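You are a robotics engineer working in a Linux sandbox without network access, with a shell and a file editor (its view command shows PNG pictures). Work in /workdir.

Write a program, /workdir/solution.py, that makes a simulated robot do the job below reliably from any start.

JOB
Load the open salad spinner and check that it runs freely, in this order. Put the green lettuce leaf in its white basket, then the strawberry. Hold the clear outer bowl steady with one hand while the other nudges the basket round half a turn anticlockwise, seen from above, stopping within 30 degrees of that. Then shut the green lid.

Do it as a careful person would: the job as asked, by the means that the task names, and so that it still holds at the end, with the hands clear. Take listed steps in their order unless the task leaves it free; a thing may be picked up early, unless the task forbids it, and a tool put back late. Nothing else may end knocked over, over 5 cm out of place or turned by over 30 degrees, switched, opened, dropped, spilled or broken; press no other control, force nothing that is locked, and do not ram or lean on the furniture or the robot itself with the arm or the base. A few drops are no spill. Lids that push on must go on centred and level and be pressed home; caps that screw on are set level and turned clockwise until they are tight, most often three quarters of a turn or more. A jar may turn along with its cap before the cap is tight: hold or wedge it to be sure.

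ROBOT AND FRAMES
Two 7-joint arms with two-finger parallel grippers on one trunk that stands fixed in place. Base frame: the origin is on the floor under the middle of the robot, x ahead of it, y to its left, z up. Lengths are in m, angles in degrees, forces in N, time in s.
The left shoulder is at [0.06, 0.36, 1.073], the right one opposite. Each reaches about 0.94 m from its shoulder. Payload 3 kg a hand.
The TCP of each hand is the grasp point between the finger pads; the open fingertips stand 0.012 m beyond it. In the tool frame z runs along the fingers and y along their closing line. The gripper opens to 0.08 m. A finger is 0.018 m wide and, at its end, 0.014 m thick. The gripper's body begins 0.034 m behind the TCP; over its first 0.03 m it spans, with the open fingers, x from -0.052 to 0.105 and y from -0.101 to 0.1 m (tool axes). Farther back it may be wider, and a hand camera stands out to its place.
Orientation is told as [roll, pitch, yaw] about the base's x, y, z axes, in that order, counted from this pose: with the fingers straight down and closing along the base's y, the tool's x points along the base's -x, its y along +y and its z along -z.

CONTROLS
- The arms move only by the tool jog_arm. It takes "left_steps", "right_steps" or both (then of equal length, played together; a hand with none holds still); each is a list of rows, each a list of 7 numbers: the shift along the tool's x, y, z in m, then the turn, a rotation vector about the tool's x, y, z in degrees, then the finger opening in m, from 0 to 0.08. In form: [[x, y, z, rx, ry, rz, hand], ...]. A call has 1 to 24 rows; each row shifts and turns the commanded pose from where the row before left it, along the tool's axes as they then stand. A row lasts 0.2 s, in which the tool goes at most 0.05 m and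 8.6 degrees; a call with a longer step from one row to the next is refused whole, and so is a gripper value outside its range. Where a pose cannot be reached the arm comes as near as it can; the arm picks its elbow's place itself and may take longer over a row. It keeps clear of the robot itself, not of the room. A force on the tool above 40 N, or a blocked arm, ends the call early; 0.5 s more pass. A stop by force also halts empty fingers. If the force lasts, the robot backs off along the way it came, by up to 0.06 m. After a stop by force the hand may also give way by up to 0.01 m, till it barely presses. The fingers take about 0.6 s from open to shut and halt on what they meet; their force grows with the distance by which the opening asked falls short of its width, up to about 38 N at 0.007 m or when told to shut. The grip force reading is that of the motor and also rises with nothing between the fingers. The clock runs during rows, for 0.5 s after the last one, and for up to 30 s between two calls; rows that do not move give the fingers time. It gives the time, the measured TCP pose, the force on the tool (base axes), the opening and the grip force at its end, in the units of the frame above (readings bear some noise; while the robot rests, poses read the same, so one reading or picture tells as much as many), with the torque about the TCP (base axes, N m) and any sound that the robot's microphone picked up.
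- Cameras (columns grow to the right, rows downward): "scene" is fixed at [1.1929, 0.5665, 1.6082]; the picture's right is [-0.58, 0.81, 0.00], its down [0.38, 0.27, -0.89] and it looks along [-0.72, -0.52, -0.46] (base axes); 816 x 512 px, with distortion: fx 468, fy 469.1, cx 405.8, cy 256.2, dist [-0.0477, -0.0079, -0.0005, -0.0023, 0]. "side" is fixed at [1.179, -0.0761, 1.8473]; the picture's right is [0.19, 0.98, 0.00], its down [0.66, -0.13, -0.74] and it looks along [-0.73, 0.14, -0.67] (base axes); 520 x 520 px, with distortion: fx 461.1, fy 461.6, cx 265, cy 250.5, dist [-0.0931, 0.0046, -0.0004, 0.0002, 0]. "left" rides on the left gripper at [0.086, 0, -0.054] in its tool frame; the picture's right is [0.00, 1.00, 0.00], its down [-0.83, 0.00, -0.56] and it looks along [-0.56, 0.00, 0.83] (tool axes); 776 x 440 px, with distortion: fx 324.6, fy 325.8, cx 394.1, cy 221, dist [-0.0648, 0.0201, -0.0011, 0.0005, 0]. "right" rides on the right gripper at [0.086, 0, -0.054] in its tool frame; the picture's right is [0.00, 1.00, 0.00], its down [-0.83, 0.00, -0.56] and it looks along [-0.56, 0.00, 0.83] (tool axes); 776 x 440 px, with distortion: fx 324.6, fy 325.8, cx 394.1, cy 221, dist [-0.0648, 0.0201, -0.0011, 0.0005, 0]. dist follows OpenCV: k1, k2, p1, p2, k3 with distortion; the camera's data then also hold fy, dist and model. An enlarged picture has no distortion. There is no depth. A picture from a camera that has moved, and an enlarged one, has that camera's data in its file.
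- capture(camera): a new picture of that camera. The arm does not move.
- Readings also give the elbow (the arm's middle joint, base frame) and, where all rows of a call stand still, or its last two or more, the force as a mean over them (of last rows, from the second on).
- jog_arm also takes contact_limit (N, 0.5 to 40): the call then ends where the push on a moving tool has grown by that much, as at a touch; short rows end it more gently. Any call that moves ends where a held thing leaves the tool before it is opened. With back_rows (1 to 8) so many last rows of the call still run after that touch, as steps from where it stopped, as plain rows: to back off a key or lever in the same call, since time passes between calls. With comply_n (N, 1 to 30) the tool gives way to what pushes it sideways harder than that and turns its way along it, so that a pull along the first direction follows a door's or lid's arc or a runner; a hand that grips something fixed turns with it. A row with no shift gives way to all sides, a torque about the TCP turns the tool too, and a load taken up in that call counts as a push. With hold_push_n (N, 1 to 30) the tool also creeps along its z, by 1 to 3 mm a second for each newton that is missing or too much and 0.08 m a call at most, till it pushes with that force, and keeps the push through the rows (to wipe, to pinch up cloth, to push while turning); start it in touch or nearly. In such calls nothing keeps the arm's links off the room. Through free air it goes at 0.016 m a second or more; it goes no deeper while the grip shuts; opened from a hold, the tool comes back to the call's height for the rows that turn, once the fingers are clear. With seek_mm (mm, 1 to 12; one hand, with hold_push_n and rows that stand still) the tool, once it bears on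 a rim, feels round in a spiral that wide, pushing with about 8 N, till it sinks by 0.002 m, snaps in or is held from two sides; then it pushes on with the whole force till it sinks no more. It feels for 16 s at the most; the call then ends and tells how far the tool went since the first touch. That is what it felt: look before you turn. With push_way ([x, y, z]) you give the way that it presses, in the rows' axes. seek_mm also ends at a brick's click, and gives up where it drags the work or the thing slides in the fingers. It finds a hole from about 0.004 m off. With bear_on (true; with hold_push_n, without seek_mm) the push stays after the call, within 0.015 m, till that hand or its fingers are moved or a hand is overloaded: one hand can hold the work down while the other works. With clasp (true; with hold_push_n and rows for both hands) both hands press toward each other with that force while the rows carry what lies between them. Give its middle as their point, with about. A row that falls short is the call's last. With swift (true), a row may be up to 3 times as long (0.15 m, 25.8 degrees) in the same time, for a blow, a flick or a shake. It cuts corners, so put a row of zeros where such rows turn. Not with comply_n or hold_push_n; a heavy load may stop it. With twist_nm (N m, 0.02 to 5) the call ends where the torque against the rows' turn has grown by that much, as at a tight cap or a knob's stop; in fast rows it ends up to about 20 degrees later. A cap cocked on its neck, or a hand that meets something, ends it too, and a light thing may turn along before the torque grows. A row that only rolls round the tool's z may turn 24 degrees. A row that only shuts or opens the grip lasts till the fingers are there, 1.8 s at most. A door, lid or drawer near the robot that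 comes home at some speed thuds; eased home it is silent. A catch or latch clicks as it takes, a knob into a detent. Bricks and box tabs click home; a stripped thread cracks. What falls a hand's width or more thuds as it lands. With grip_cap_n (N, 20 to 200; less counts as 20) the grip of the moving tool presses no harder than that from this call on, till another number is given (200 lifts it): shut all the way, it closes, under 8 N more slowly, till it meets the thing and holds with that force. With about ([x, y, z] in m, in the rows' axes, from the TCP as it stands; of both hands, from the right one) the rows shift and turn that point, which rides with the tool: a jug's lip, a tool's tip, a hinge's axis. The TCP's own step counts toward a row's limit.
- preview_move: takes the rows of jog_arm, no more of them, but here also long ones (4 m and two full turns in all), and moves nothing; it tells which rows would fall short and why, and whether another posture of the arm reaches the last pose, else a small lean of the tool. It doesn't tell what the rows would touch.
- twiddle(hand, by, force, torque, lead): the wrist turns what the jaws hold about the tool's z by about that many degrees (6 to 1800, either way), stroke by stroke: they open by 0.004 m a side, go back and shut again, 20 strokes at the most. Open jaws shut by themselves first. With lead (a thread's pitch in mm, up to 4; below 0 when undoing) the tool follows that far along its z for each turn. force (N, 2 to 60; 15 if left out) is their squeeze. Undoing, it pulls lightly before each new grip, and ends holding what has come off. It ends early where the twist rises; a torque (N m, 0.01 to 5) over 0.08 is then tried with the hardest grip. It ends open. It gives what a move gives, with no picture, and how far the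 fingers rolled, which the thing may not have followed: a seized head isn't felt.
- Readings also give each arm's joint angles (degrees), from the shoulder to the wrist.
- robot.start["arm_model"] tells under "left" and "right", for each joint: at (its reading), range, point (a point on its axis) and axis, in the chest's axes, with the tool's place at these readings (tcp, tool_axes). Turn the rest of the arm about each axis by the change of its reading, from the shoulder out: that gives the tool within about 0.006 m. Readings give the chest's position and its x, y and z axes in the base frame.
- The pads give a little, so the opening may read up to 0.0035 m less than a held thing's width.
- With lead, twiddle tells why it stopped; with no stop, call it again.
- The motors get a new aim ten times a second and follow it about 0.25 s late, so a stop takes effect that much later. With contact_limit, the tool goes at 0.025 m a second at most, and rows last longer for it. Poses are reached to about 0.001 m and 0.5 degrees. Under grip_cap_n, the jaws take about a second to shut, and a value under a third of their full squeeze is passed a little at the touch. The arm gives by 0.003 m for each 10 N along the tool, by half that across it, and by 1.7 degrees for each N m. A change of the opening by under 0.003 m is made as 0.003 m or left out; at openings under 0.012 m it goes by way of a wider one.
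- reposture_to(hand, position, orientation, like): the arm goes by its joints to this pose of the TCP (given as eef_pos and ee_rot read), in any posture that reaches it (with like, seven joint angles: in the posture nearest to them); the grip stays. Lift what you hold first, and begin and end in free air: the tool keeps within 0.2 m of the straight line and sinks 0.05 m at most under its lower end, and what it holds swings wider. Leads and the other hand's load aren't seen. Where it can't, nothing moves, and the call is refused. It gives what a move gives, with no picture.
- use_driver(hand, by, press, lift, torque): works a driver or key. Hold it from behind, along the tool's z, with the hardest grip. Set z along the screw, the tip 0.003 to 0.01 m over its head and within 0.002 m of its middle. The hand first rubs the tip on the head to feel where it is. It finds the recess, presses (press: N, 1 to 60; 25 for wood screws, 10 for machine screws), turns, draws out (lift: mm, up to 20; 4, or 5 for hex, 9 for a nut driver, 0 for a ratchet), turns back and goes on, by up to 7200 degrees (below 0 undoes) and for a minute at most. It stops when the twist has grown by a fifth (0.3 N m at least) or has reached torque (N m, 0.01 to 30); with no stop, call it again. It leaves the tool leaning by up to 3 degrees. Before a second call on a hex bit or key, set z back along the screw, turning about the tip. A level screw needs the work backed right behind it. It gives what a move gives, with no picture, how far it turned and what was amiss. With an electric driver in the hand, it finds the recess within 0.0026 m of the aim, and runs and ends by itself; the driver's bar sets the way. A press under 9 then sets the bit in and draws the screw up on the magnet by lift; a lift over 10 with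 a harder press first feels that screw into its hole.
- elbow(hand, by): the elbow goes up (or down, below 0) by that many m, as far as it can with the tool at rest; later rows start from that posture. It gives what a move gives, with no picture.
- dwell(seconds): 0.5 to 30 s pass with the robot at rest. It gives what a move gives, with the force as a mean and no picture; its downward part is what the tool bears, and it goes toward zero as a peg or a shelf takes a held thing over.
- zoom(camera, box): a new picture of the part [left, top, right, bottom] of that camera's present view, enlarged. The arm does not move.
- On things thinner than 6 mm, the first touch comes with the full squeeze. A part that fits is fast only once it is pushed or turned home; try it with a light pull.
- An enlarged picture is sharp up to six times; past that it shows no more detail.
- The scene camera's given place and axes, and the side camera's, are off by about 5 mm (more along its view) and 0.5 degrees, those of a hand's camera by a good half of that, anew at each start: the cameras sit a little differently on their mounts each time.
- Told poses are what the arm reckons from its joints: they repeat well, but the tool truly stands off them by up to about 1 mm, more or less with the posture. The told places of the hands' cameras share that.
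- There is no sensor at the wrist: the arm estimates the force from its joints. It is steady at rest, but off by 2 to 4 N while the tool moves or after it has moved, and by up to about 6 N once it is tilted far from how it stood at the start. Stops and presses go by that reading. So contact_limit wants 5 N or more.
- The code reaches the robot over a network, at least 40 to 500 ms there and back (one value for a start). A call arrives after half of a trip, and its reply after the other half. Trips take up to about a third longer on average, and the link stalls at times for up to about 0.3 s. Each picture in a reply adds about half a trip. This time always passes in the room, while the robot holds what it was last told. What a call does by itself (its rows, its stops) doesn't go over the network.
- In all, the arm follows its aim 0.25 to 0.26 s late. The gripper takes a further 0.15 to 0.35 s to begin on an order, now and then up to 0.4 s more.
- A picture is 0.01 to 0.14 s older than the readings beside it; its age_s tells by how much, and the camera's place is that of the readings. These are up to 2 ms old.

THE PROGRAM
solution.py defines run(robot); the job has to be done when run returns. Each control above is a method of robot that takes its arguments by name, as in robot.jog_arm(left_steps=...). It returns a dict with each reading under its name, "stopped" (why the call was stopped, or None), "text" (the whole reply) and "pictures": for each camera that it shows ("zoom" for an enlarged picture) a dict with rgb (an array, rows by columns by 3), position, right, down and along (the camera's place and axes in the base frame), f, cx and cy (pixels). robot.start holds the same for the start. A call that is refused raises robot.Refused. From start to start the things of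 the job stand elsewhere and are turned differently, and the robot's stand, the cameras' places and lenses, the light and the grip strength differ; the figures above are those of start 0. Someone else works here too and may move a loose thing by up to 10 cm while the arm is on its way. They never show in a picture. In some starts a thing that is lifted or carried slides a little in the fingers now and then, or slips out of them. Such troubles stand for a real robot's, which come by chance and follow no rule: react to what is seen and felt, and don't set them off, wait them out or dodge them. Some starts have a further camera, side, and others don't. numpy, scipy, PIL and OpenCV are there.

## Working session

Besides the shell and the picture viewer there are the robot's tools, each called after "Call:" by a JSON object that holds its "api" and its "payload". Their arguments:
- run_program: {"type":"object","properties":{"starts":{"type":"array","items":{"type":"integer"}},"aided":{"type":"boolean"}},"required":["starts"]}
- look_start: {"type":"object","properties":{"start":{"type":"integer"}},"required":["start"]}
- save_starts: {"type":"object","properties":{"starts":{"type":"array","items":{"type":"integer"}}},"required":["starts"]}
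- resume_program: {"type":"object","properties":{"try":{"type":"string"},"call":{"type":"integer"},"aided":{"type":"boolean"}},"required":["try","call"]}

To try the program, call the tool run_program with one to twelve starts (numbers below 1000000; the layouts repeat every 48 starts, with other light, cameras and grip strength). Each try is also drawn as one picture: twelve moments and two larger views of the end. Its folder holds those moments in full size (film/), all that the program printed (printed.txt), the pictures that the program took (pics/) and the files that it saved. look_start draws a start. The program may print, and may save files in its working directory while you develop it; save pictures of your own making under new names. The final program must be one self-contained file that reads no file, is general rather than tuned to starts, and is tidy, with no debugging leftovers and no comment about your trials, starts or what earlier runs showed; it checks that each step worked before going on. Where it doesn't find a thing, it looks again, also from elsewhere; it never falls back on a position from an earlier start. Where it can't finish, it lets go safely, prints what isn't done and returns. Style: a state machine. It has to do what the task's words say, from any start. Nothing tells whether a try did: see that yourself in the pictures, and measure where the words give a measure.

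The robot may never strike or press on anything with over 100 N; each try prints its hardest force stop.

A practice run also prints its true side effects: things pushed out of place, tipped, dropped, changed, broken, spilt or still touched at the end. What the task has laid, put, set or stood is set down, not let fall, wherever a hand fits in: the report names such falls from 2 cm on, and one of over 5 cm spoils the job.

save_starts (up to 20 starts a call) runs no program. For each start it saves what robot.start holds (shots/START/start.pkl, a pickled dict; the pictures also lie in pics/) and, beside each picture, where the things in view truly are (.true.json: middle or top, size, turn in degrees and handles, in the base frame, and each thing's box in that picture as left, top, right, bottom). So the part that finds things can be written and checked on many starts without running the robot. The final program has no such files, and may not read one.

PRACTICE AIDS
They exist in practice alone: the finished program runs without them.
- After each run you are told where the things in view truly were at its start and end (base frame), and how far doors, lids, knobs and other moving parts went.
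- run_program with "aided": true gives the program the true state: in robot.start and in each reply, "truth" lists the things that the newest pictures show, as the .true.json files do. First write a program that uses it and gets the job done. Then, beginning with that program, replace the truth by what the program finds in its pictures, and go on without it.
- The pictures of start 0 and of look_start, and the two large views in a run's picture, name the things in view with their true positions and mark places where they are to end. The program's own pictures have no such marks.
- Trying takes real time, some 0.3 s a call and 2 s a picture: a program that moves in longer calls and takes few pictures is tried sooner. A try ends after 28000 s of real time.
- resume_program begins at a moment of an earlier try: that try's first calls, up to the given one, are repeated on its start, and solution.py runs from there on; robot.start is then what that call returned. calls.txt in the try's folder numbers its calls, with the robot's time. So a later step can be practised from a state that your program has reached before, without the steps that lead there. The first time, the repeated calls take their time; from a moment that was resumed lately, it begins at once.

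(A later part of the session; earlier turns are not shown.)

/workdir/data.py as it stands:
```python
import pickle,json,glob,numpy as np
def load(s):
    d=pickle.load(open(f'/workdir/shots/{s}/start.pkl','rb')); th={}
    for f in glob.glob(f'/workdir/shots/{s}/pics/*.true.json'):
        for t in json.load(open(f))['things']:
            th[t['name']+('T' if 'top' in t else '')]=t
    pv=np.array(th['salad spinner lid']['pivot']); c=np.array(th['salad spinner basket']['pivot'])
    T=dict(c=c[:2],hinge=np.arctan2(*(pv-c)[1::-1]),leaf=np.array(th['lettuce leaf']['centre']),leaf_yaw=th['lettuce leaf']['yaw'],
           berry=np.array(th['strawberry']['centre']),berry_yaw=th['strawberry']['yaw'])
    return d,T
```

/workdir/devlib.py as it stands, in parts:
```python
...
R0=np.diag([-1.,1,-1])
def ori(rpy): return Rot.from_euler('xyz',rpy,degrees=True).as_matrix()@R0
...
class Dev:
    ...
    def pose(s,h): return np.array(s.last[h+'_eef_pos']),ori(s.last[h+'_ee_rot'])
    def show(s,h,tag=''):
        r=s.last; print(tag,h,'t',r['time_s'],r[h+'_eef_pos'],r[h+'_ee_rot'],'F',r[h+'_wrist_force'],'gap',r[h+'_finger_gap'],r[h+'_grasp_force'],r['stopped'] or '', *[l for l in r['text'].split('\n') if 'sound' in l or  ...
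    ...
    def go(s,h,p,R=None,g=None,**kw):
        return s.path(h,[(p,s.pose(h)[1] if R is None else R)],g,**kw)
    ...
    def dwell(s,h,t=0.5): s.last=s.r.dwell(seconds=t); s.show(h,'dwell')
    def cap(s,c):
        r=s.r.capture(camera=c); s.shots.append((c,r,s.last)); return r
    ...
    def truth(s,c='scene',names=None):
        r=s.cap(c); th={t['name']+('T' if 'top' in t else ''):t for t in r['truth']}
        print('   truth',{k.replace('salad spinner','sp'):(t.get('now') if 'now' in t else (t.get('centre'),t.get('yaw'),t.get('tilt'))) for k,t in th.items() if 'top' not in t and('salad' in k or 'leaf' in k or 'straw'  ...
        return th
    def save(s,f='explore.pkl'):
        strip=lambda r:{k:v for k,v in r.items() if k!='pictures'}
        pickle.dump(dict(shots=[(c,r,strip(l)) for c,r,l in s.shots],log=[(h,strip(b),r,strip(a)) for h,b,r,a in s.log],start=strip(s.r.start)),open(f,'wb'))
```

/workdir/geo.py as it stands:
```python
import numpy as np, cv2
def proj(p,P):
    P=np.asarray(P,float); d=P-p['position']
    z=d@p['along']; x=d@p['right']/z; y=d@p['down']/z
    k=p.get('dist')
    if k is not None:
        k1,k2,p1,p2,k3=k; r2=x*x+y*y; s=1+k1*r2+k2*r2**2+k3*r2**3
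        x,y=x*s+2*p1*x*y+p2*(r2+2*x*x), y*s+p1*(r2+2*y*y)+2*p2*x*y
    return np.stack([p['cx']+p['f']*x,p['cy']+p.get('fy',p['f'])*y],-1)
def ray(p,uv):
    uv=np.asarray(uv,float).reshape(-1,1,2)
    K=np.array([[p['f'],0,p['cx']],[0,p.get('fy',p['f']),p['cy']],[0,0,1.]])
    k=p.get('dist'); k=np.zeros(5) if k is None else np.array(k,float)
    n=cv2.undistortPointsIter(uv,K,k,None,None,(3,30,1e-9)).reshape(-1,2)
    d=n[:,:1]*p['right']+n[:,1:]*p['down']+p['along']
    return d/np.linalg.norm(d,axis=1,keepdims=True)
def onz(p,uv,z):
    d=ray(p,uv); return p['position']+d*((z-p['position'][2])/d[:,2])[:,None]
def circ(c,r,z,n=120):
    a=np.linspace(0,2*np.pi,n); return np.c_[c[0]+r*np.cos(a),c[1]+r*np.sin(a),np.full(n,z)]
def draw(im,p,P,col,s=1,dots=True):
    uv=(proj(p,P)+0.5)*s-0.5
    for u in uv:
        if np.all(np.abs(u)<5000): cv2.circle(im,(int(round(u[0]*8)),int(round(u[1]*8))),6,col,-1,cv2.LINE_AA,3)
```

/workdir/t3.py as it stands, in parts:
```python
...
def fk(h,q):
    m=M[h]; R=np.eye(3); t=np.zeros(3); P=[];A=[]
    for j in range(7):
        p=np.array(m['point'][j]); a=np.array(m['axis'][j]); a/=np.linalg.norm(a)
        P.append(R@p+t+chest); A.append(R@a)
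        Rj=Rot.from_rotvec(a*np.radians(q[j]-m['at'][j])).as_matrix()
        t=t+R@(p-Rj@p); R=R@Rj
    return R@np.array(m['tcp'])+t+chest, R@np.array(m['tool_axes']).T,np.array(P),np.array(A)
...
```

Call:
{"api": "run_program", "payload": {"starts": [1], "aided": true}}

```text
start 1: the program ran to its end; ended at 78 s after 49 calls; force stops 0; side effects: strawberry broken; picture: runs/006_start1/film.png
truly, at the start (base frame, m): lettuce leaf middle [0.637, -0.223, 0.904], turned -78.0 degrees; salad spinner basket top [0.706, 0.12, 0.916], turned -90.0 degrees; strawberry middle [0.541, 0.183, 0.914], turned -139.0 degrees; salad spinner middle [0.714, 0.12, 0.964], turned -90.0 degrees; salad spinner basket middle [0.706, 0.12, 0.947], turned to 0.0 degrees (shut 0.0, open 360.0); salad spinner lid middle [0.879, 0.12, 1.158], turned to 105.0 degrees (shut 0.0, open 105.0)
truly, at the end (base frame, m): lettuce leaf middle [0.689, 0.102, 0.92], turned -78.0 degrees; salad spinner basket top [0.706, 0.12, 0.916], turned -90.0 degrees; strawberry middle [0.704, 0.101, 0.938], turned -162.0 degrees; salad spinner middle [0.714, 0.12, 0.964], turned -90.0 degrees; salad spinner basket middle [0.706, 0.12, 0.947], turned to -0.0 degrees (shut 0.0, open 360.0); salad spinner lid middle [0.879, 0.12, 1.158], turned to 105.0 degrees (shut 0.0, open 105.0); salad spinner crank middle [0.915, 0.12, 1.103], turned to -0.0 degrees (shut 0.0, open 360.0); soda carafe middle [0.946, 0.22, 0.995], turned -90.0 degrees; crown cap middle [0.923, 0.083, 0.908], turned 90.0 degrees; plain brew bottle middle [0.9, -0.095, 1.014], turned -90.0 degrees; crown cap middle [0.923, 0.037, 0.908], turned 90.0 degrees; crown cap tin middle [0.946, 0.06, 0.91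], turned 94.0 degrees; crown cap middle [0.969, 0.083, 0.908], turned 90.0 degrees; soda carafe middle [0.946, 0.33, 0.995], turned -90.0 degrees; crown cap middle [0.969, 0.037, 0.908], turned 90.0 degrees; plain brew bottle middle [0.9, -0.17, 1.014], turned -90.0 degrees
truly, parts that move: salad spinner basket turns from 0 (shut) to 360 (open) degrees: 0 at the start, 0 to 0 on the way, -0 at the end; salad spinner lid turns from 0 (shut) to 105 (open) degrees: 105 at the start, 105 to 105 on the way, 105 at the end; salad spinner crank turns from 0 (shut) to 360 (open) degrees: 0 at the start, 0 to 0 on the way, -0 at the end; cutlery top drawer slides from 0 (shut) to 380 (open) mm: 0 at the start, 0 to 0 on the way, 0 at the end
5] [-0.1, -10.1, 12.2] F [0.2, 1.4, -1.4] gap 0.0702 0.1 
   truth {'lettuce leaf': ([0.689, 0.102, 0.92], -78.0, 0), 'strawberry': ([0.541, 0.183, 0.914], -139.0, 0), 'sp': ([0.714, 0.12, 0.964], -90.0, 0), 'sp basket': -0.0, 'sp lid': 105.0, 'sp crank': -0.0}
 right t 35.6 [0.686, 0.099, 1.0992] [-0.1, -10.0, 12.2] F [-0.4, 0.3, -1.7] gap 0.0702 0.0 
 right t 39.8 [0.4502, -0.2996, 1.2497] [0.4, -0.1, 0.0] F [1.2, -0.3, -0.9] gap 0.0702 0.0 
 left t 42.6 [0.4806, 0.2199, 1.0806] [-0.1, 0.0, -48.9] F [1.1, 0.5, 0.7] gap 0.08 0.0 
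 left t 45.6 [0.4501, 0.2004, 0.9998] [0.2, -0.2, 0.1] F [-0.5, 1.8, 1.1] gap 0.08 0.1 
 left t 48.5 [0.4701, 0.1826, 0.9604] [0.0, -35.0, -0.1] F [-0.8, 3.6, 0.8] gap 0.06 0.1 
 left t 51.1 [0.5375, 0.1827, 0.9185] [0.0, -35.0, -0.2] F [0.2, 0.6, 0.2] gap 0.06 0.1 
grip 0.0380 left t 53.9 [0.5374, 0.1826, 0.9186] [0.0, -35.0, -0.2] F [0.1, 0.5, 0.2] gap 0.038 0.0 
grip 0.0340 left t 55.8 [0.5374, 0.1826, 0.9187] [0.0, -35.0, -0.2] F [0.1, 0.6, 0.2] gap 0.0339 0.1 
grip 0.0310 left t 57.5 [0.5374, 0.1826, 0.9186] [0.0, -35.0, -0.2] F [0.1, 0.7, 0.4] gap 0.0319 1.8 
grip 0.0280 left t 59.7 [0.5374, 0.1826, 0.9186] [0.0, -35.0, -0.2] F [-0.1, 0.7, 0.3] gap 0.0302 6.4 
grip 0.0250 left t 61.7 [0.5374, 0.1826, 0.9186] [0.0, -35.0, -0.2] F [0.2, 0.9, 0.2] gap 0.029 10.2 
grip 0.0000 left t 63.7 [0.5374, 0.1826, 0.9186] [0.0, -35.0, -0.2] F [0.1, 0.6, 0.2] gap 0.0226 17.8 
 left t 66.4 [0.4997, 0.1832, 1.0797] [0.0, -34.8, -0.2] F [-0.5, 1.5, -1.6] gap 0.0209 18.1 
   truth {'lettuce leaf': ([0.689, 0.102, 0.92], -78.0, 0), 'strawberry': ([0.504, 0.185, 1.076], -135.0, 1), 'sp': ([0.714, 0.12, 0.964], -90.0, 0), 'sp basket': -0.0, 'sp lid': 105.0, 'sp crank': -0.0}
 left t 69.8 [0.7063, 0.1214, 1.0817] [-0.1, -0.2, 0.0] F [0.0, 2.0, 1.0] gap 0.0209 18.3 
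 left t 71.5 [0.7065, 0.1197, 0.9902] [-0.1, -0.4, 0.1] F [-0.6, 1.1, 0.3] gap 0.0209 17.9 
   truth {'lettuce leaf': ([0.689, 0.102, 0.92], -78.0, 0), 'strawberry': ([0.707, 0.121, 0.985], -129.0, 35), 'sp': ([0.714, 0.12, 0.964], -90.0, 0), 'sp basket': -0.0, 'sp lid': 105.0, 'sp crank': -0.0}
grip 0.0500 left t 74.4 [0.7064, 0.1197, 0.9901] [-0.1, -0.3, 0.1] F [-0.5, 1.4, 0.2] gap 0.0499 0.0 
   truth {'lettuce leaf': ([0.689, 0.102, 0.92], -78.0, 0), 'strawberry': ([0.704, 0.101, 0.938], -162.0, 94), 'sp': ([0.714, 0.12, 0.964], -90.0, 0), 'sp basket': -0.0, 'sp lid': 105.0, 'sp crank': -0.0}
 left t 77.0 [0.6861, 0.1197, 1.1489] [-0.1, -0.3, 0.0] F [0.0, 1.2, 1.0] gap 0.0499 0.1
```

```bash
cd /workdir; head -20 runs/006_start1/printed.txt | cut -c1-220; python3 -c "
import pickle,cv2,numpy as np
D=pickle.load(open('runs/006_start1/explore.pkl','rb'))
ims=[cv2.resize(r['pictures'][c]['rgb'][:,:,::-1],(517,293),interpolation=cv2.INTER_AREA) for c,r,l in D['shots'] if c!='scene']
print(len(ims)); ims=ims[:6]+ims[7:]
cv2.imwrite('tmp/a.png',np.vstack([np.hstack(ims[i:i+3]) for i in range(0,12,3)]))"
```

```text
 left t 2.2 [0.3495, 0.4, 1.3493] [-0.1, 0.3, -0.1] F [-0.4, 0.2, 0.4] gap 0.08 0.0 
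 right t 5.5 [0.5795, -0.2235, 1.0798] [0.0, -0.1, 12.2] F [0.5, 1.0, 0.9] gap 0.08 0.0 
 right t 7.9 [0.6378, -0.2223, 0.9601] [-0.1, 0.1, 12.1] F [-0.6, 0.4, -0.4] gap 0.0699 0.0 
 right t 10.2 [0.6363, -0.2234, 0.9135] [-0.1, 0.0, 12.1] F [-0.7, 0.3, 0.3] gap 0.0699 0.1 
grip 0.0500 right t 13.1 [0.6362, -0.2235, 0.9137] [-0.1, 0.0, 11.6] F [-0.4, 0.8, 0.8] gap 0.0499 0.1 
grip 0.0460 right t 14.8 [0.6362, -0.2235, 0.9137] [-0.1, 0.0, 11.6] F [-0.3, 0.7, 0.6] gap 0.0461 0.0 
grip 0.0430 right t 16.6 [0.6362, -0.2235, 0.9137] [-0.1, 0.0, 11.6] F [-0.4, 0.8, 0.7] gap 0.0429 0.1 
grip 0.0400 right t 18.3 [0.6362, -0.2235, 0.9137] [-0.1, 0.0, 11.6] F [-0.2, 0.7, 0.8] gap 0.0406 1.6 
grip 0.0370 right t 20.5 [0.6362, -0.2235, 0.9137] [-0.1, 0.0, 11.6] F [-0.4, 0.7, 0.7] gap 0.0391 5.8 
 right t 23.1 [0.6373, -0.2235, 1.0804] [-0.1, 0.1, 11.6] F [0.4, -0.6, -0.1] gap 0.0391 5.2 
   truth {'lettuce leaf': ([0.638, -0.223, 1.071], -78.0, 0), 'strawberry': ([0.541, 0.183, 0.914], -139.0, 0), 'sp': ([0.714, 0.12, 0.964], -90.0, 0), 'sp basket': 0.0, 'sp lid': 105.0}
 right t 28.3 [0.686, 0.1001, 1.0807] [-0.1, -10.1, 12.2] F [0.5, 0.1, -0.7] gap 0.0391 5.6 
 right t 30.5 [0.685, 0.1011, 1.0144] [-0.1, -10.1, 12.2] F [0.2, 1.4, -1.6] gap 0.0391 5.5 
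   truth {'lettuce leaf': ([0.687, 0.101, 1.006], -77.0, 10), 'strawberry': ([0.541, 0.183, 0.914], -139.0, 0), 'sp': ([0.714, 0.12, 0.964], -90.0, 0), 'sp basket': 0.0, 'sp lid': 105.0, 'sp crank': 0.0}
grip 0.0700 right t 33.4 [0.6851, 0.1011, 1.0145] [-0.1, -10.1, 12.2] F [0.2, 1.4, -1.4] gap 0.0702 0.1 
   truth {'lettuce leaf': ([0.689, 0.102, 0.92], -78.0, 0), 'strawberry': ([0.541, 0.183, 0.914], -139.0, 0), 'sp': ([0.714, 0.12, 0.964], -90.0, 0), 'sp basket': -0.0, 'sp lid': 105.0, 'sp crank': -0.0}
 right t 35.6 [0.686, 0.099, 1.0992] [-0.1, -10.0, 12.2] F [-0.4, 0.3, -1.7] gap 0.0702 0.0 
 right t 39.8 [0.4502, -0.2996, 1.2497] [0.4, -0.1, 0.0] F [1.2, -0.3, -0.9] gap 0.0702 0.0 
 left t 42.6 [0.4806, 0.2199, 1.0806] [-0.1, 0.0, -48.9] F [1.1, 0.5, 0.7] gap 0.08 0.0 
 left t 45.6 [0.4501, 0.2004, 0.9998] [0.2, -0.2, 0.1] F [-0.5, 1.8, 1.1] gap 0.08 0.1 
13
```

View /workdir/tmp/a.png

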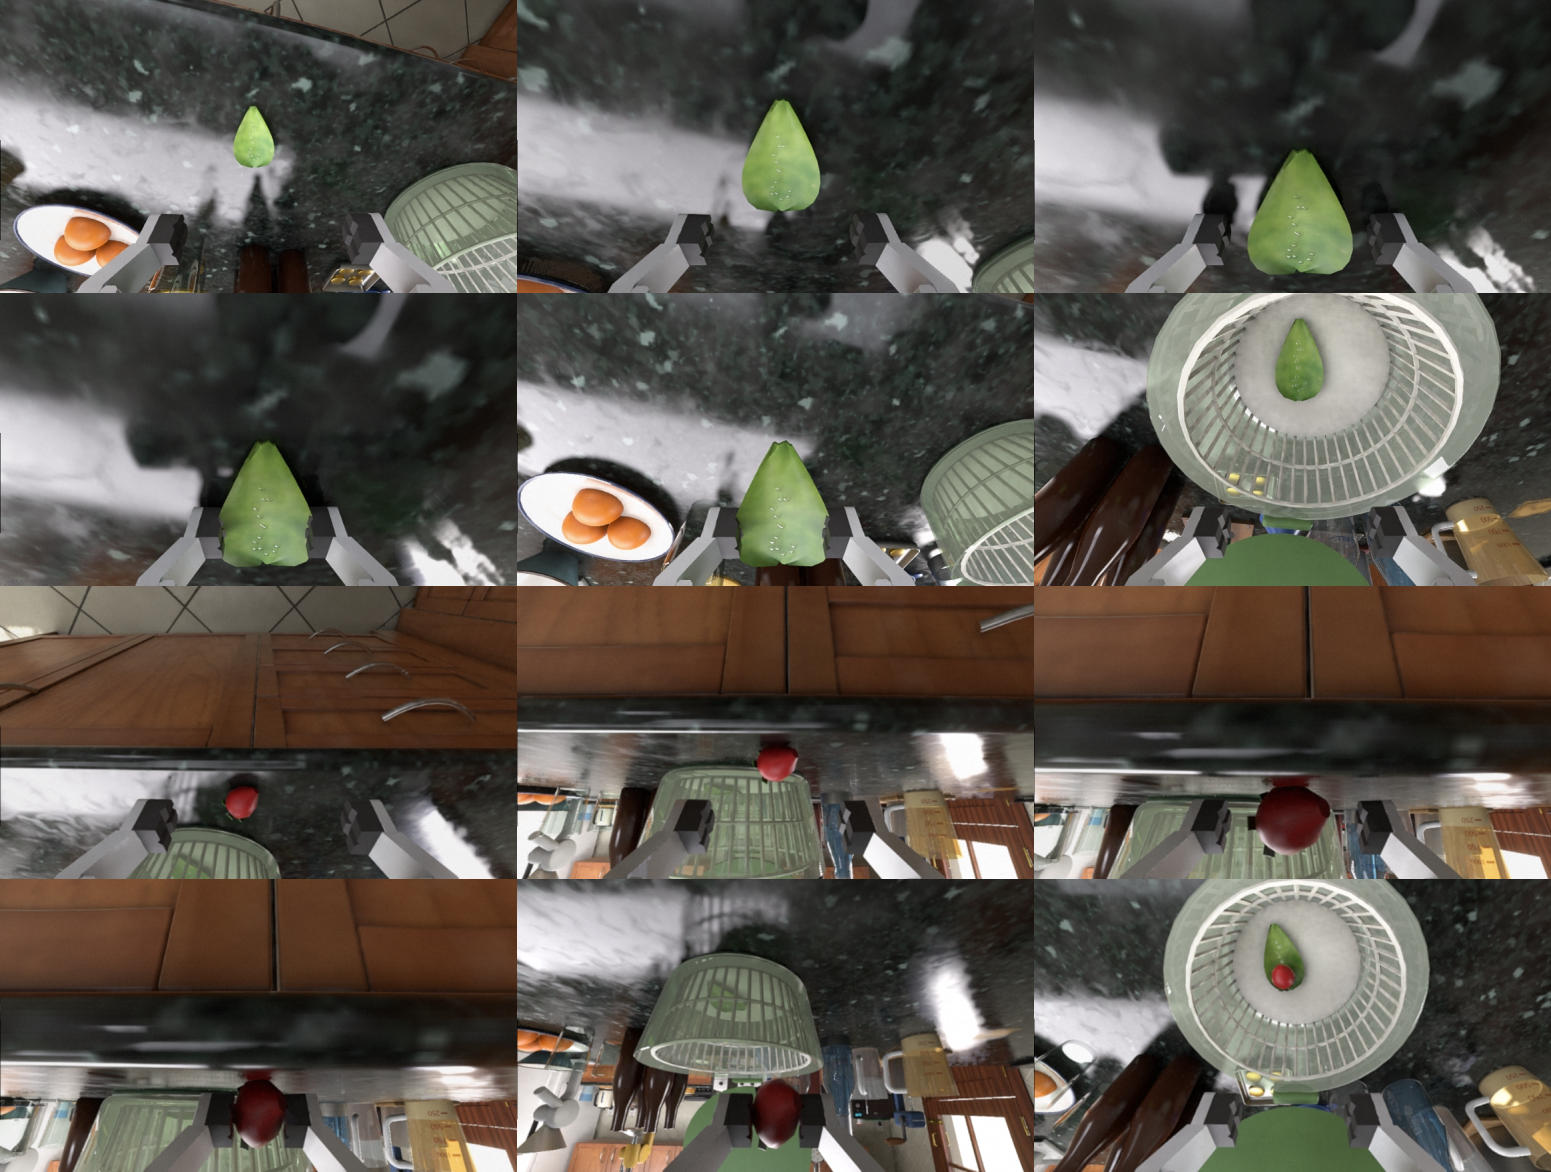

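```bash
cd /workdir; cat > exp.py <<'E'
def run(robot):
    d=Dev(robot)
    try: body(d,robot)
    finally: d.save()
def body(d,robot):
    th={t['name']:t for t in robot.start['truth']}
    pv=np.array(th['salad spinner lid']['pivot']); c=np.array(th['salad spinner basket']['pivot'])
    u=c-pv; u[2]=0; u/=np.linalg.norm(u); Z=np.array([0,0,1.])
    d.go('right',[0.35,-0.40,1.40],ori([0,0,0]))
    def at(a,r,n): ar=np.radians(a); return pv+r*(np.cos(ar)*u+np.sin(ar)*Z)+n*(-np.sin(ar)*u+np.cos(ar)*Z)
    p=at(105,0.262,0.05)
    d.go('left',[p[0],p[1],1.40],ori([0,0,0]),g=0.0)
    d.go('left',p+[0,0,0.024],ori([0,0,0])); d.dwell('left'); d.cap('left')
    for a in [104,100,95,90,85,80,70,60,50,40,30,20,10,5,2,0,-1]:
        d.go('left',at(a,0.262,0.006)-u*0.009*(a>3)+[0,0,0.012],ori([0,0,0]),step=0.008,tag=f'lid {a}',contact_limit=25)
        r=d.cap('scene'); t={t['name']:t for t in r['truth']}; print('    ',t['salad spinner lid']['now'],t['salad spinner']['centre'],t['salad spinner']['yaw'],t['salad spinner']['tilt'], d.last['text'].split('chest axes')[1][50:])
        if t['salad spinner lid']['now']<1 and a>10: break
    d.go('left',d.pose('left')[0]+[0,0,0.12]); d.truth()
    for p in ([c[0],c[1]+0.22,0.96],[c[0],c[1]-0.05,1.06]):
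        try:
            d.last=robot.reposture_to(hand='left',position=[float(x) for x in p],orientation=[0,0,0]); d.show('left','repost')
        except robot.Refused as e: print('refused',e)
        d.truth()
E
cat devlib.py exp.py > solution.py
```

```text
(no output)
```

Call:
{"api": "run_program", "payload": {"starts": [0,14], "aided": true}}

```text
start 0: the program ran to its end; ended at 38 s after 31 calls; force stops 1, the hardest at 49 N; side effects: spinner tipped; spinner on the floor; spinner was pushed out of place; picture: runs/007_start0/film.png
truly, at the start (base frame, m): lettuce leaf middle [0.663, -0.211, 0.904], turned 22.0 degrees; salad spinner basket top [0.617, 0.178, 0.916], turned 91.0 degrees; strawberry middle [0.628, 0.395, 0.914], turned 106.0 degrees; salad spinner middle [0.609, 0.178, 0.964], turned 91.0 degrees; salad spinner basket middle [0.617, 0.178, 0.947], turned to -0.0 degrees (shut 0.0, open 360.0); salad spinner lid middle [0.444, 0.176, 1.158], turned to 105.0 degrees (shut 0.0, open 105.0); salad spinner crank middle [0.408, 0.176, 1.103], turned to -0.0 degrees (shut 0.0, open 360.0)
truly, at the end (base frame, m): lettuce leaf middle [0.663, -0.211, 0.904], turned 22.0 degrees; salad spinner basket top [0.555, -0.017, 0.92], turned 84.0 degrees; strawberry middle [0.628, 0.395, 0.914], turned 106.0 degrees; salad spinner middle [0.548, -0.019, 0.967], turned 108.0 degrees; salad spinner basket middle [0.555, -0.017, 0.951], turned to -23.2 degrees (shut 0.0, open 360.0); salad spinner lid middle [0.556, -0.017, 1.032], turned to 0.0 degrees (shut 0.0, open 105.0); salad spinner crank middle [0.513, -0.025, 1.08], turned to 8.0 degrees (shut 0.0, open 360.0); soda carafe middle [0.855, 0.12, 0.995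], turned -90.0 degrees; soda carafe middle [0.855, 0.23, 0.995], turned -90.0 degrees; crown cap middle [0.832, -0.017, 0.908], turned 90.0 degrees; crown cap middle [0.832, -0.063, 0.908], turned 90.0 degrees; crown cap tin middle [0.855, -0.04, 0.91], turned 94.0 degrees; crown cap middle [0.878, -0.017, 0.908], turned 90.0 degrees; crown cap middle [0.878, -0.063, 0.908], turned 90.0 degrees; cutlery top drawer middle [0.719, 0.34, 0.767], slid to 0.0 (shut 0.0, open 0.38); funnel middle [0.975, 0.06, 0.962], turned 130.0 degrees
truly, parts that move: salad spinner basket turns from 0 (shut) to 360 (open) degrees: -0 at the start, -0 to -0 on the way, 0 at the end; salad spinner lid turns from 0 (shut) to 105 (open) degrees: 105 at the start, -0 to 105 on the way, 0 at the end; salad spinner crank turns from 0 (shut) to 360 (open) degrees: -0 at the start, -51.3 to 8 on the way, 8 at the end; salad spinner basket turns from 0 (shut) to 360 (open) degrees: -17.2 at the start, -17.2 to -17.2 on the way, -17.2 at the end; cutlery top drawer slides from 0 (shut) to 380 (open) mm: 0 at the start, 0 to 0 on the way, 0 at the end; cutlery second drawer slides from 0 (shut) to 380 (open) mm: 0 at the start, 0 to 0 on the way, 0 at the end; salad spinner basket turns from 0 (shut) to 360 (open) degrees: -19.9 at the start, -19.9 to -19.9 on the way, -19.9 at the end; salad spinner basket turns from 0 (shut) to 360 (open) degrees: -25.9 at the start, -25.9 to -25.9 on the way, -25.9 at the end
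, 0.7, 0.0] gap 0.0 29.0 
lid 104 left t 8.6 [0.4035, 0.1756, 1.2912] [-0.3, 0.1, 0.4] F [-2.7, 1.0, 0.5] gap 0.0 28.7 
     103.5 [0.609, 0.178, 0.964] 91.0 0 0]]
lid 100 left t 10.3 [0.4219, 0.1774, 1.2947] [-0.3, 0.1, -0.2] F [-1.5, -1.2, -0.8] gap 0.0 29.9 
     99.6 [0.609, 0.178, 0.964] 91.0 0 0.0, 1.0]]
lid 95 left t 12.2 [0.444, 0.1769, 1.2992] [0.2, 0.0, -0.1] F [-1.1, -0.1, -0.2] gap 0.0 29.3 
     95.1 [0.609, 0.178, 0.964] 91.0 0 0]]
lid 90 left t 14.1 [0.4675, 0.1765, 1.2999] [0.2, 0.0, -0.1] F [-0.3, -1.1, -1.1] gap 0.0 29.4 
     90.4 [0.609, 0.178, 0.964] 91.0 0 0.0, 1.0]]
lid 85 left t 16.0 [0.4897, 0.1773, 1.2995] [0.2, 0.0, -0.1] F [-0.8, -1.0, -1.3] gap 0.0 29.1 
     85.7 [0.609, 0.178, 0.964] 91.0 0 0]]
lid 80 left t 17.9 [0.5126, 0.1769, 1.2973] [-0.1, -0.2, 0.2] F [-1.1, -0.5, -0.1] gap 0.0 29.1 
     80.6 [0.609, 0.178, 0.964] 91.0 0 0]]
lid 70 left t 20.7 [0.5569, 0.1784, 1.2853] [-0.3, 0.3, 0.2] F [-0.1, 0.8, 0.4] gap 0.0 29.0 
     70.5 [0.609, 0.178, 0.964] 91.0 0 0]]
lid 60 left t 23.4 [0.5986, 0.1773, 1.2682] [0.0, -0.1, 0.2] F [-0.7, 0.7, 0.4] gap 0.0 29.2 
     60.6 [0.609, 0.178, 0.964] 91.0 0 0.0, 1.0]]
lid 50 left t 26.3 [0.6372, 0.1775, 1.2428] [0.0, -0.1, -0.3] F [-1.3, 0.0, 1.8] gap 0.0 29.1 
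     50.4 [0.609, 0.178, 0.964] 91.0 0 0]]
lid 40 left t 29.0 [0.6691, 0.1787, 1.2106] [0.0, -0.1, 0.2] F [0.0, 0.3, -0.2] gap 0.0 29.0  heard: thud
     -0.0 [0.609, 0.178, 0.964] 91.0 0 0.0, 1.0]]
heard: thud
 left t 31.2 [0.6704, 0.1786, 1.331] [0.0, -0.1, 0.1] F [1.7, 0.1, -0.7] gap 0.0 29.0 
   truth {'lettuce leaf': ([0.663, -0.211, 0.904], 22.0, 0), 'strawberry': ([0.628, 0.395, 0.914], 106.0, 0), 'sp': ([0.609, 0.178, 0.964], 91.0, 0), 'sp basket': 0.0, 'sp lid': -0.0, 'sp crank': -0.0}
repost left t 34.9 [0.6395, 0.3841, 0.9929] [-2.6, -0.7, 0.1] F [0.0, -0.2, 0.5] gap 0.0 0.1 stopped (left hand): the force on the tool passed its limit at 49 N (the readings are from after the stop); the commanded pose is now the measured one
   truth {'lettuce leaf': ([0.663, -0.211, 0.904], 22.0, 0), 'strawberry': ([0.628, 0.395, 0.914], 106.0, 0), 'sp': ([0.618, 0.167, 0.968], 98.0, 2), 'sp basket': -19.9, 'sp lid': -0.0, 'sp crank': -51.3}
repost left t 37.5 [0.6168, 0.1297, 1.0598] [0.0, -0.1, 0.1] F [0.0, -0.5, -0.4] gap 0.0 0.0 
   truth {'lettuce leaf': ([0.663, -0.211, 0.904], 22.0, 0), 'strawberry': ([0.628, 0.395, 0.914], 106.0, 0), 'sp': ([0.552, -0.018, 0.967], 107.0, 1), 'sp basket': -23.8, 'sp lid': 0.0, 'sp crank': -28.3}

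start 14: the program crashed; ended at 0 s after 1 calls; force stops 0; side effects: none; picture: runs/007_start14/film.png
truly, at the start (base frame, m): lettuce leaf middle [0.552, -0.157, 0.904], turned 94.0 degrees; salad spinner basket top [0.614, 0.11, 0.916], turned 94.0 degrees; strawberry middle [0.731, 0.312, 0.914], turned 108.0 degrees; salad spinner middle [0.607, 0.109, 0.964], turned 94.0 degrees; salad spinner basket middle [0.614, 0.11, 0.947], turned to -0.0 degrees (shut 0.0, open 360.0); salad spinner lid middle [0.442, 0.097, 1.158], turned to 105.0 degrees (shut 0.0, open 105.0); salad spinner crank middle [0.406, 0.094, 1.103], turned to -0.0 degrees (shut 0.0, open 360.0)
truly, at the end (base frame, m): lettuce leaf middle [0.552, -0.157, 0.904], turned 94.0 degrees; salad spinner basket top [0.614, 0.11, 0.916], turned 94.0 degrees; strawberry middle [0.731, 0.312, 0.914], turned 108.0 degrees; salad spinner middle [0.607, 0.109, 0.964], turned 94.0 degrees; salad spinner basket middle [0.614, 0.11, 0.947], turned to -0.0 degrees (shut 0.0, open 360.0); salad spinner lid middle [0.442, 0.097, 1.158], turned to 105.0 degrees (shut 0.0, open 105.0); salad spinner crank middle [0.406, 0.094, 1.103], turned to -0.0 degrees (shut 0.0, open 360.0)
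truly, parts that move: salad spinner basket turns from 0 (shut) to 360 (open) degrees: -0 at the start, -0 to -0 on the way, -0 at the end; salad spinner lid turns from 0 (shut) to 105 (open) degrees: 105 at the start, 105 to 105 on the way, 105 at the end; salad spinner crank turns from 0 (shut) to 360 (open) degrees: -0 at the start, -0 to -0 on the way, -0 at the end
Traceback (most recent call last):
  File "solution.py", line 45, in run
    try: body(d,robot)
         ~~~~^^^^^^^^^
  File "solution.py", line 51, in body
    d.go('right',[0.35,-0.40,1.40],ori([0,0,0]))
    ~~~~^^^^^^^^^^^^^^^^^^^^^^^^^^^^^^^^^^^^^^^^
  File "solution.py", line 28, in go
    return s.path(h,[(p,s.pose(h)[1] if R is None else R)],g,**kw)
           ~~~~~~^^^^^^^^^^^^^^^^^^^^^^^^^^^^^^^^^^^^^^^^^^^^^^^^^
  File "solution.py", line 23, in path
    b=s.last; s.last=s.r.jog_arm(**{h+'_steps':rows[i:i+24]},**kw); s.log.append((h,b,rows[i:i+24],s.last))
                     ~~~~~~~~~~~^^^^^^^^^^^^^^^^^^^^^^^^^^^^^^^^^^
Refused: 0.0801 is not a number from 0 to 0.08
```

```bash
cd /workdir; cat > t6.py <<'E'
import t3,pickle,numpy as np,cv2
from devlib import *
D=pickle.load(open('runs/007_start0/explore.pkl','rb'))
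t3.M=D['start']['arm_model']
L=[l for c,r,l in D['shots']]
q0=np.array(L[-3]['left_joint angles']); q1=np.array(L[-2]['left_joint angles']); print(q0,q1)
for s in (1,1.03,1.06,1.09,1.12): p,R=t3.fk('left',q0+s*(q1-q0))[:2]; print(s,p.round(4),Rot.from_matrix(R@R0).as_euler('xyz',degrees=True).round(1))
from data import load
from geo import *
tiles=[]
for s in range(0,8):
    d,T=load(s)
    for h in ('left','right'):
        p=dict(d['pictures'][h]); R=ori(d[h+'_ee_rot']); t=np.array(d[h+'_eef_pos'])
        if s<2: print(((p['position']-t)@R).round(4),(p['along']@R).round(3),p['f'],p['cx'],p['cy'])
        im=cv2.resize(p['rgb'][:,:,::-1],None,fx=2,fy=2,interpolation=cv2.INTER_CUBIC)
        P=np.array([[x,y,z] for x in(.009,) for y in(.04,.0476,.0545,-.04,-.0476,-.0545) for z in(.012,-.005)])
        draw(im,p,t+P@R.T,(0,0,255),2)
        u=(proj(p,t+np.array([[.009,-.047,.003],[.009,.047,.003]])@R.T)*2).astype(int)
        im=cv2.copyMakeBorder(im,0,200,0,0,0)
        tiles.append(np.hstack([im[b-80:b+120,a-100:a+100] for a,b in u]))
cv2.imwrite('tmp/a.png',np.vstack([np.hstack(tiles[i:i+4]) for i in range(0,16,4)]))
E
python3 t6.py
```

```text
[ 11.1  33.5  13.8  30.3  -8.5 116.6  19. ] [ -6.2  10.1   3.3 117.9   2.6  51.5  -4.5]
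1 [0.6394 0.3843 0.9923] [-2.6 -0.7  0.1]
1.03 [0.6295 0.3917 0.9821] [-2.7 -0.7  0.5]
1.06 [0.6191 0.399  0.9722] [-2.8 -0.8  0.9]
1.09 [0.6083 0.4061 0.9624] [-2.8 -0.8  1.3]
1.12 [0.5969 0.4129 0.9529] [-2.9 -0.9  1.8]
[ 0.0859 -0.0007 -0.0548] [-0.562 -0.     0.827] 324.6 394.1 221.0
[ 0.0854 -0.0003 -0.0543] [-0.561  0.     0.828] 324.6 394.1 221.0
[ 0.0869  0.0004 -0.0549] [-0.562  0.     0.827] 324.6 394.1 221.0
[ 0.0869  0.0003 -0.0542] [-0.562  0.     0.827] 324.6 394.1 221.0
```

View /workdir/tmp/a.png

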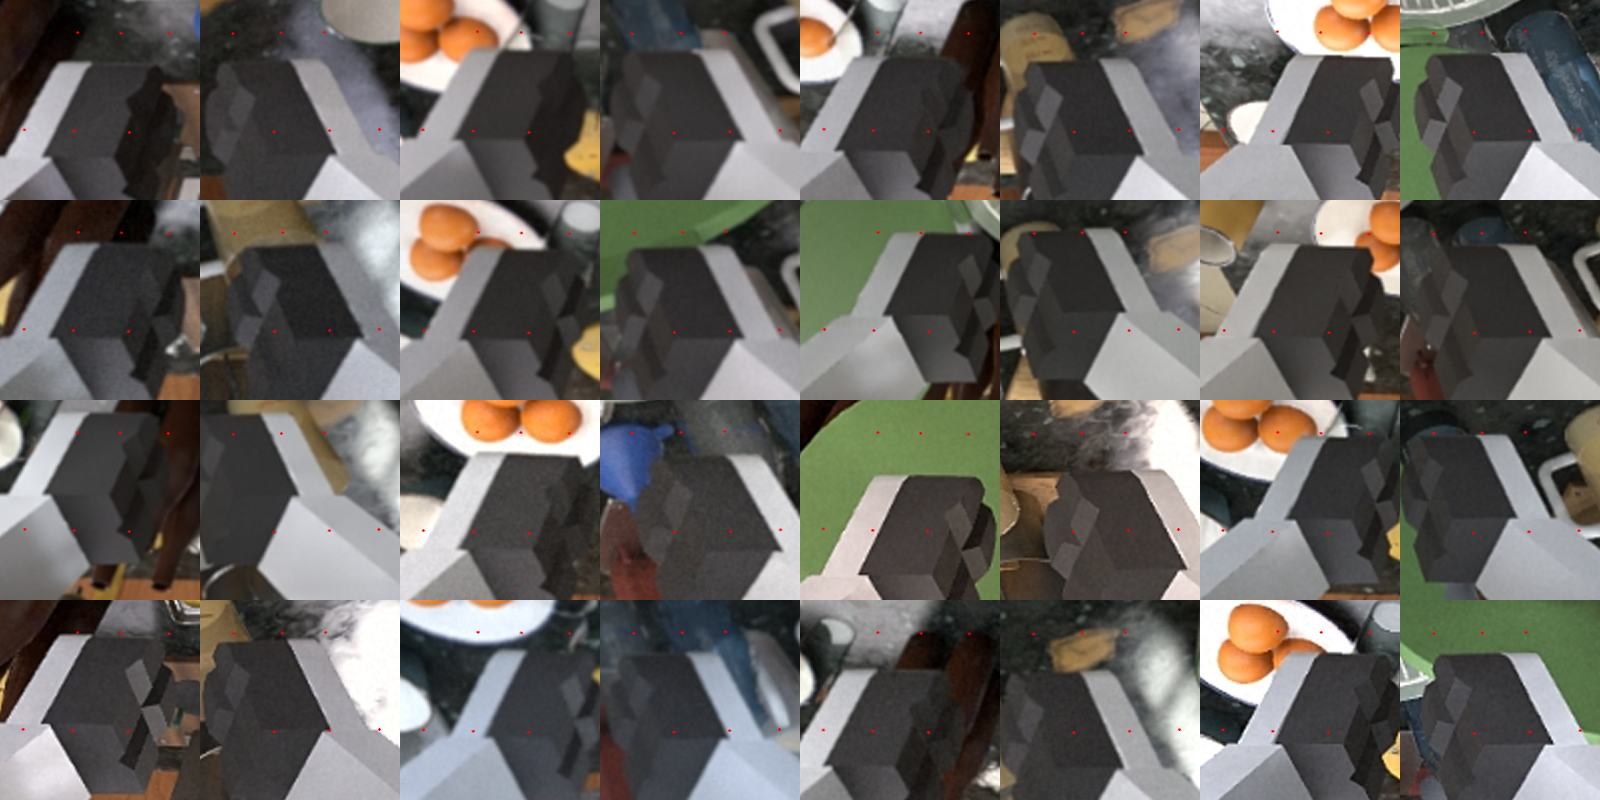

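```bash
cd /workdir; cat > t7.py <<'E'
import numpy as np,cv2
from data import load
from geo import *; from devlib import ori
from scipy.ndimage import map_coordinates,gaussian_filter
from scipy.optimize import minimize
pics=[]
for s in range(24):
    d,T=load(s)
    for h in ('left','right'):
        p=dict(d['pictures'][h]); R=ori(d[h+'_ee_rot']); t=np.array(d[h+'_eef_pos'])
        p['position']=(p['position']-t)@R
        for k in('right','down','along'): p[k]=p[k]@R
        pics.append(p)
print(set((p['f'],p['cx'],p['cy'],p['rgb'].shape) for p in pics)); P=np.array([p['position'] for p in pics]); print(P.mean(0),P.std(0), np.mean([p['along'] for p in pics],0))
for p in pics: p['position']=P.mean(0); p['g']=np.log(gaussian_filter(p['rgb'].mean(2),0.8)+15)
def pts(V):
    out=[];
    for sg in(1,-1):
        for (a,b,n) in((V[0],V[1],12),(V[1],V[2],4),(V[2],V[3],8)):
            t=np.linspace(.12,.88,n)[:,None]; q=(a+t*(b-a))*[1,sg,1]; out.append((q,q+(b-a)*[1,sg,1]*.01,np.full(n,sg)))
    return [np.concatenate(x) for x in zip(*out)]
def score(p,V,off):
    q,q2,sg=pts(V); off=np.atleast_2d(off)[:,None]
    u=proj(p,q-off); t=proj(p,q2-off)-u; t/=np.linalg.norm(t,axis=-1,keepdims=True); n=np.stack([t[...,1],-t[...,0]],-1)*sg[:,None]
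    f=lambda w:map_coordinates(p['g'],[w[...,1],w[...,0]],order=1,mode='nearest')
    return np.tanh((f(u+1.2*n)-f(u-1.2*n))/0.6).mean(1)
V=np.array([[.009,.0510,.0085],[.009,.0510,-.0065],[.009,.0467,-.0065],[.009,.0425,-.0105]])
# pick initial vertices from one sharp picture
p=pics[3]; cv2.imwrite('tmp/b.png',cv2.resize(p['rgb'][300:400,500:620,::-1],None,fx=8,fy=8,interpolation=cv2.INTER_CUBIC))
g=np.arange(-.006,.0061,.0005); G=np.stack(np.meshgrid(g,g,g),-1).reshape(-1,3)
for it in range(4):
    offs=[];sc=[]
    for p in pics:
        if it==0: s=score(p,V,G); o=G[s.argmax()]
        else: o=p['off']
        r=minimize(lambda o:-score(p,V,o)[0],o,method='Nelder-Mead',options=dict(initial_simplex=o+np.vstack([np.zeros(3),np.eye(3)*4e-4]),xatol=2e-5)); p['off']=r.x; offs.append(r.x); sc.append(-r.fun)
    m=np.mean(offs,0); print(it,m.round(5),np.std(offs,0).round(5),np.mean(sc),np.min(sc))
    for p in pics: p['off']=p['off']-m*[1,0,1]
    V=V-m*[1,0,1]
    def f(x): W=V.copy(); W[:,1:]=x.reshape(4,2); W[0,2]=V[0,2]; return -np.mean([score(p,W,p['off'])[0] for p in pics[:24]])
    x=V[:,1:].ravel(); r=minimize(f,x,method='Nelder-Mead',options=dict(initial_simplex=x+np.vstack([np.zeros(8),np.eye(8)*4e-4]),maxfev=250)); z0=V[0,2]; V[:,1:]=r.x.reshape(4,2); V[0,2]=z0; print(V.round(4).tolist())
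print((np.array(offs)*1000).round(1)[:8])
tiles=[]
for p in pics[:16]:
    im=cv2.resize(p['rgb'][:,:,::-1],None,fx=2,fy=2,interpolation=cv2.INTER_CUBIC); draw(im,p,pts(V)[0]-p['off'],(0,0,255),2)
    u=(proj(p,np.array([[.009,-.047,.0],[.009,.047,.0]]))*2).astype(int); im=cv2.copyMakeBorder(im,0,200,0,0,0)
    tiles.append(np.hstack([im[b-80:b+120,a-100:a+100] for a,b in u]))
cv2.imwrite('tmp/a.png',np.vstack([np.hstack(tiles[i:i+4]) for i in range(0,16,4)]))
E
python3 t7.py
```

```text
{(324.6, 394.1, 221.0, (440, 776, 3))}
[ 0.08614133  0.00021351 -0.05453766] [0.00051141 0.00045493 0.00037413] [-5.62202099e-01  1.73543806e-04  8.26995962e-01]
0 [ 2.62e-03 -7.00e-05  7.70e-04] [0.00241 0.00207 0.00292] 0.5931132262172875 0.3808329279277283
[[0.0064, 0.0509, 0.0077], [0.0064, 0.051, -0.0033], [0.0064, 0.0467, -0.0072], [0.0064, 0.0425, -0.0115]]
1 [ 1.1e-04 -1.4e-04  7.0e-05] [0.00259 0.00203 0.00284] 0.7784942759315897 0.36595174176586065
[[0.0063, 0.0509, 0.0077], [0.0063, 0.051, -0.0034], [0.0063, 0.0475, -0.0064], [0.0063, 0.0452, -0.0089]]
2 [ 0.0e+00 -1.4e-04 -2.0e-05] [0.00259 0.00206 0.00289] 0.7948455210205533 0.35896344758202386
[[0.0063, 0.0509, 0.0077], [0.0063, 0.051, -0.0034], [0.0063, 0.0476, -0.0063], [0.0063, 0.0453, -0.0087]]
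3 [-1.0e-05 -1.4e-04 -0.0e+00] [0.00259 0.00206 0.00289] 0.7954603241248384 0.35708540709056624
[[0.0063, 0.0509, 0.0077], [0.0063, 0.0509, -0.0034], [0.0063, 0.0476, -0.0063], [0.0063, 0.0453, -0.0087]]
[[ 0.9  0.8  1.9]
 [-0.7 -0.2  0.8]
 [-0.1  1.7  2.5]
 [ 2.8 -2.5 -2.4]
 [-2.7 -0.1  1.7]
 [ 1.4  0.4  0.3]
 [ 3.  -0.3 -5.3]
 [-1.  -0.2  1. ]]
```

View /workdir/tmp/a.png

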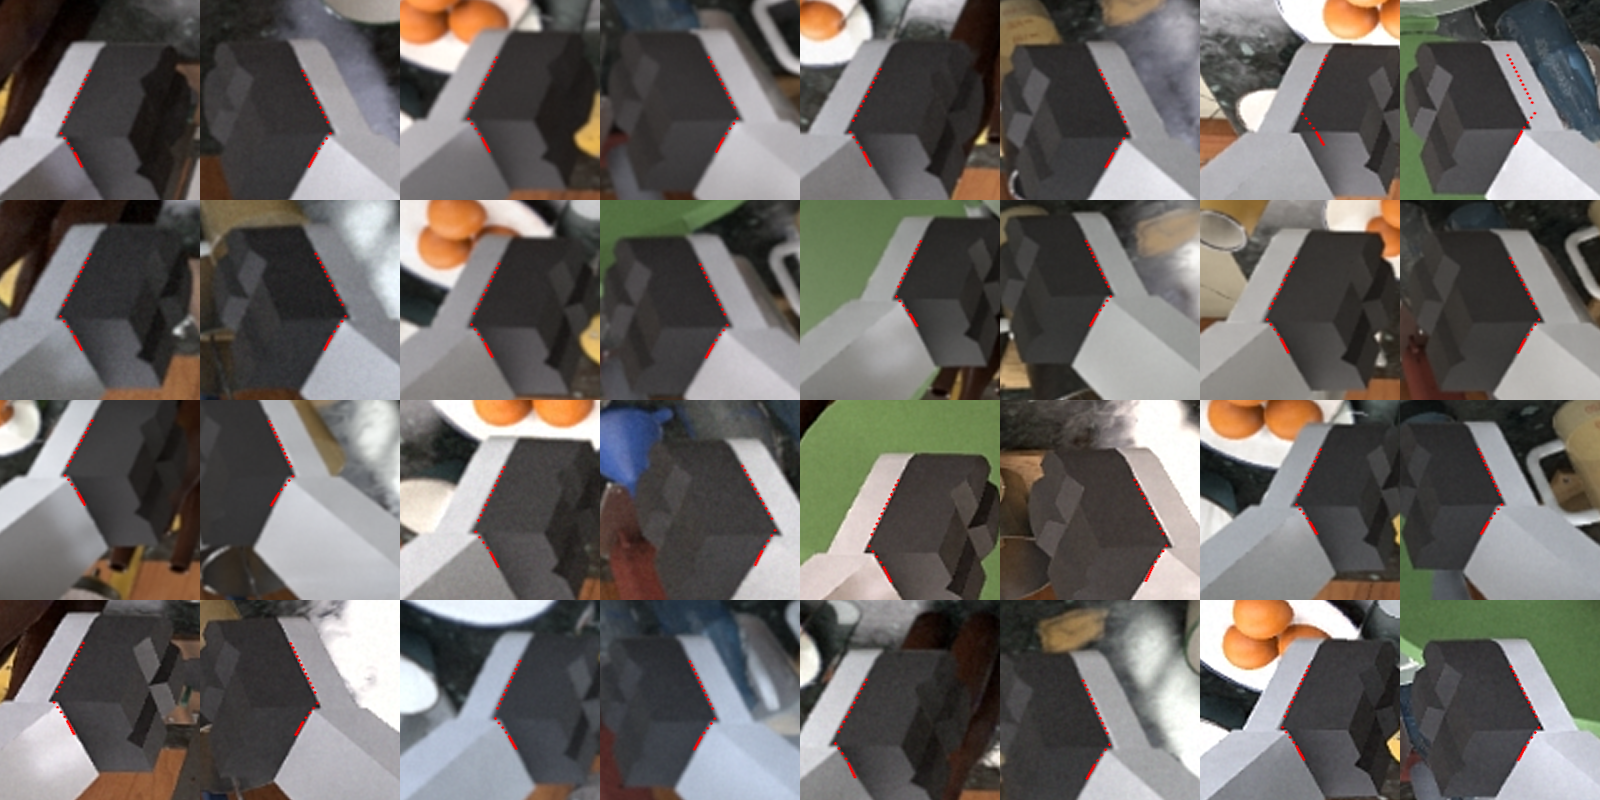

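```bash
cd /workdir; python3 - <<'E'
s=open('t7.py').read()
s=s.replace("((V[0],V[1],12),(V[1],V[2],4),(V[2],V[3],8))","((V[0],V[1],12),(V[2],V[3],12))")
s=s.replace("V=np.array([[.009,.0510,.0085],[.009,.0510,-.0065],[.009,.0467,-.0065],[.009,.0425,-.0105]])","V=np.array([[0.0063, 0.0509, 0.0087], [0.0063, 0.0509, -0.0054], [0.0063, 0.0478, -0.0061], [0.0063, 0.0415, -0.0127]])")
s=s.replace("g=np.arange(-.006,.0061,.0005)","g=np.arange(-.008,.0081,.0005)")
s=s.replace("""    def f(x): W=V.copy(); W[:,1:]=x.reshape(4,2); W[0,2]=V[0,2]; return -np.mean([score(p,W,p['off'])[0] for p in pics[:24]])
    x=V[:,1:].ravel(); r=minimize(f,x,method='Nelder-Mead',options=dict(initial_simplex=x+np.vstack([np.zeros(8),np.eye(8)*4e-4]),maxfev=250)); z0=V[0,2]; V[:,1:]=r.x.reshape(4,2); V[0,2]=z0; print(V.round(4).tolist())""",
"""    def f(x): W=V.copy(); W[:,1]=x; return -np.mean([score(p,W,p['off'])[0] for p in pics])
    x=V[:,1].copy(); r=minimize(f,x,method='Nelder-Mead',options=dict(initial_simplex=x+np.vstack([np.zeros(4),np.eye(4)*3e-4]),maxfev=100)); V[:,1]=r.x; print(V.round(5).tolist())""")
s=s.replace("for p in pics[:16]:","for p in [pics[i] for i in np.argsort(sc)[:16]]:")
open('t7.py','w').write(s)
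E
python3 t7.py
```

```text
{(324.6, 394.1, 221.0, (440, 776, 3))}
[ 0.08614133  0.00021351 -0.05453766] [0.00051141 0.00045493 0.00037413] [-5.62202099e-01  1.73543806e-04  8.26995962e-01]
0 [ 2.2e-04 -2.0e-04 -6.0e-05] [0.00268 0.00176 0.00283] 0.8015054282942621 0.7242788289837089
[[0.00608, 0.05083, 0.00876], [0.00608, 0.05089, -0.00534], [0.00608, 0.04795, -0.00604], [0.00608, 0.04142, -0.01264]]
1 [-5.e-05 -2.e-04 -3.e-05] [0.00268 0.00176 0.00283] 0.8061201434256161 0.7253574494808724
[[0.00613, 0.05081, 0.00878], [0.00613, 0.05088, -0.00532], [0.00613, 0.04797, -0.00602], [0.00613, 0.04143, -0.01262]]
2 [-3.e-05 -2.e-04 -2.e-05] [0.00268 0.00176 0.00283] 0.8071756972056955 0.7270497143610012
[[0.00616, 0.05076, 0.0088], [0.00616, 0.05086, -0.0053], [0.00616, 0.04801, -0.006], [0.00616, 0.04143, -0.0126]]
3 [-5.0e-05 -1.9e-04 -2.0e-05] [0.00268 0.00176 0.00283] 0.8086826864782538 0.7296066826203559
[[0.0062, 0.05074, 0.00882], [0.0062, 0.05082, -0.00528], [0.0062, 0.04803, -0.00598], [0.0062, 0.04145, -0.01258]]
[[ 0.5  0.8  1.7]
 [-1.1 -0.2  0.8]
 [-0.4  1.7  2.4]
 [ 4.3 -1.3 -1.1]
 [-3.  -0.2  1.5]
 [ 1.1  0.3  0.3]
 [ 2.7 -0.3 -5. ]
 [-1.3 -0.2  0.9]]
```

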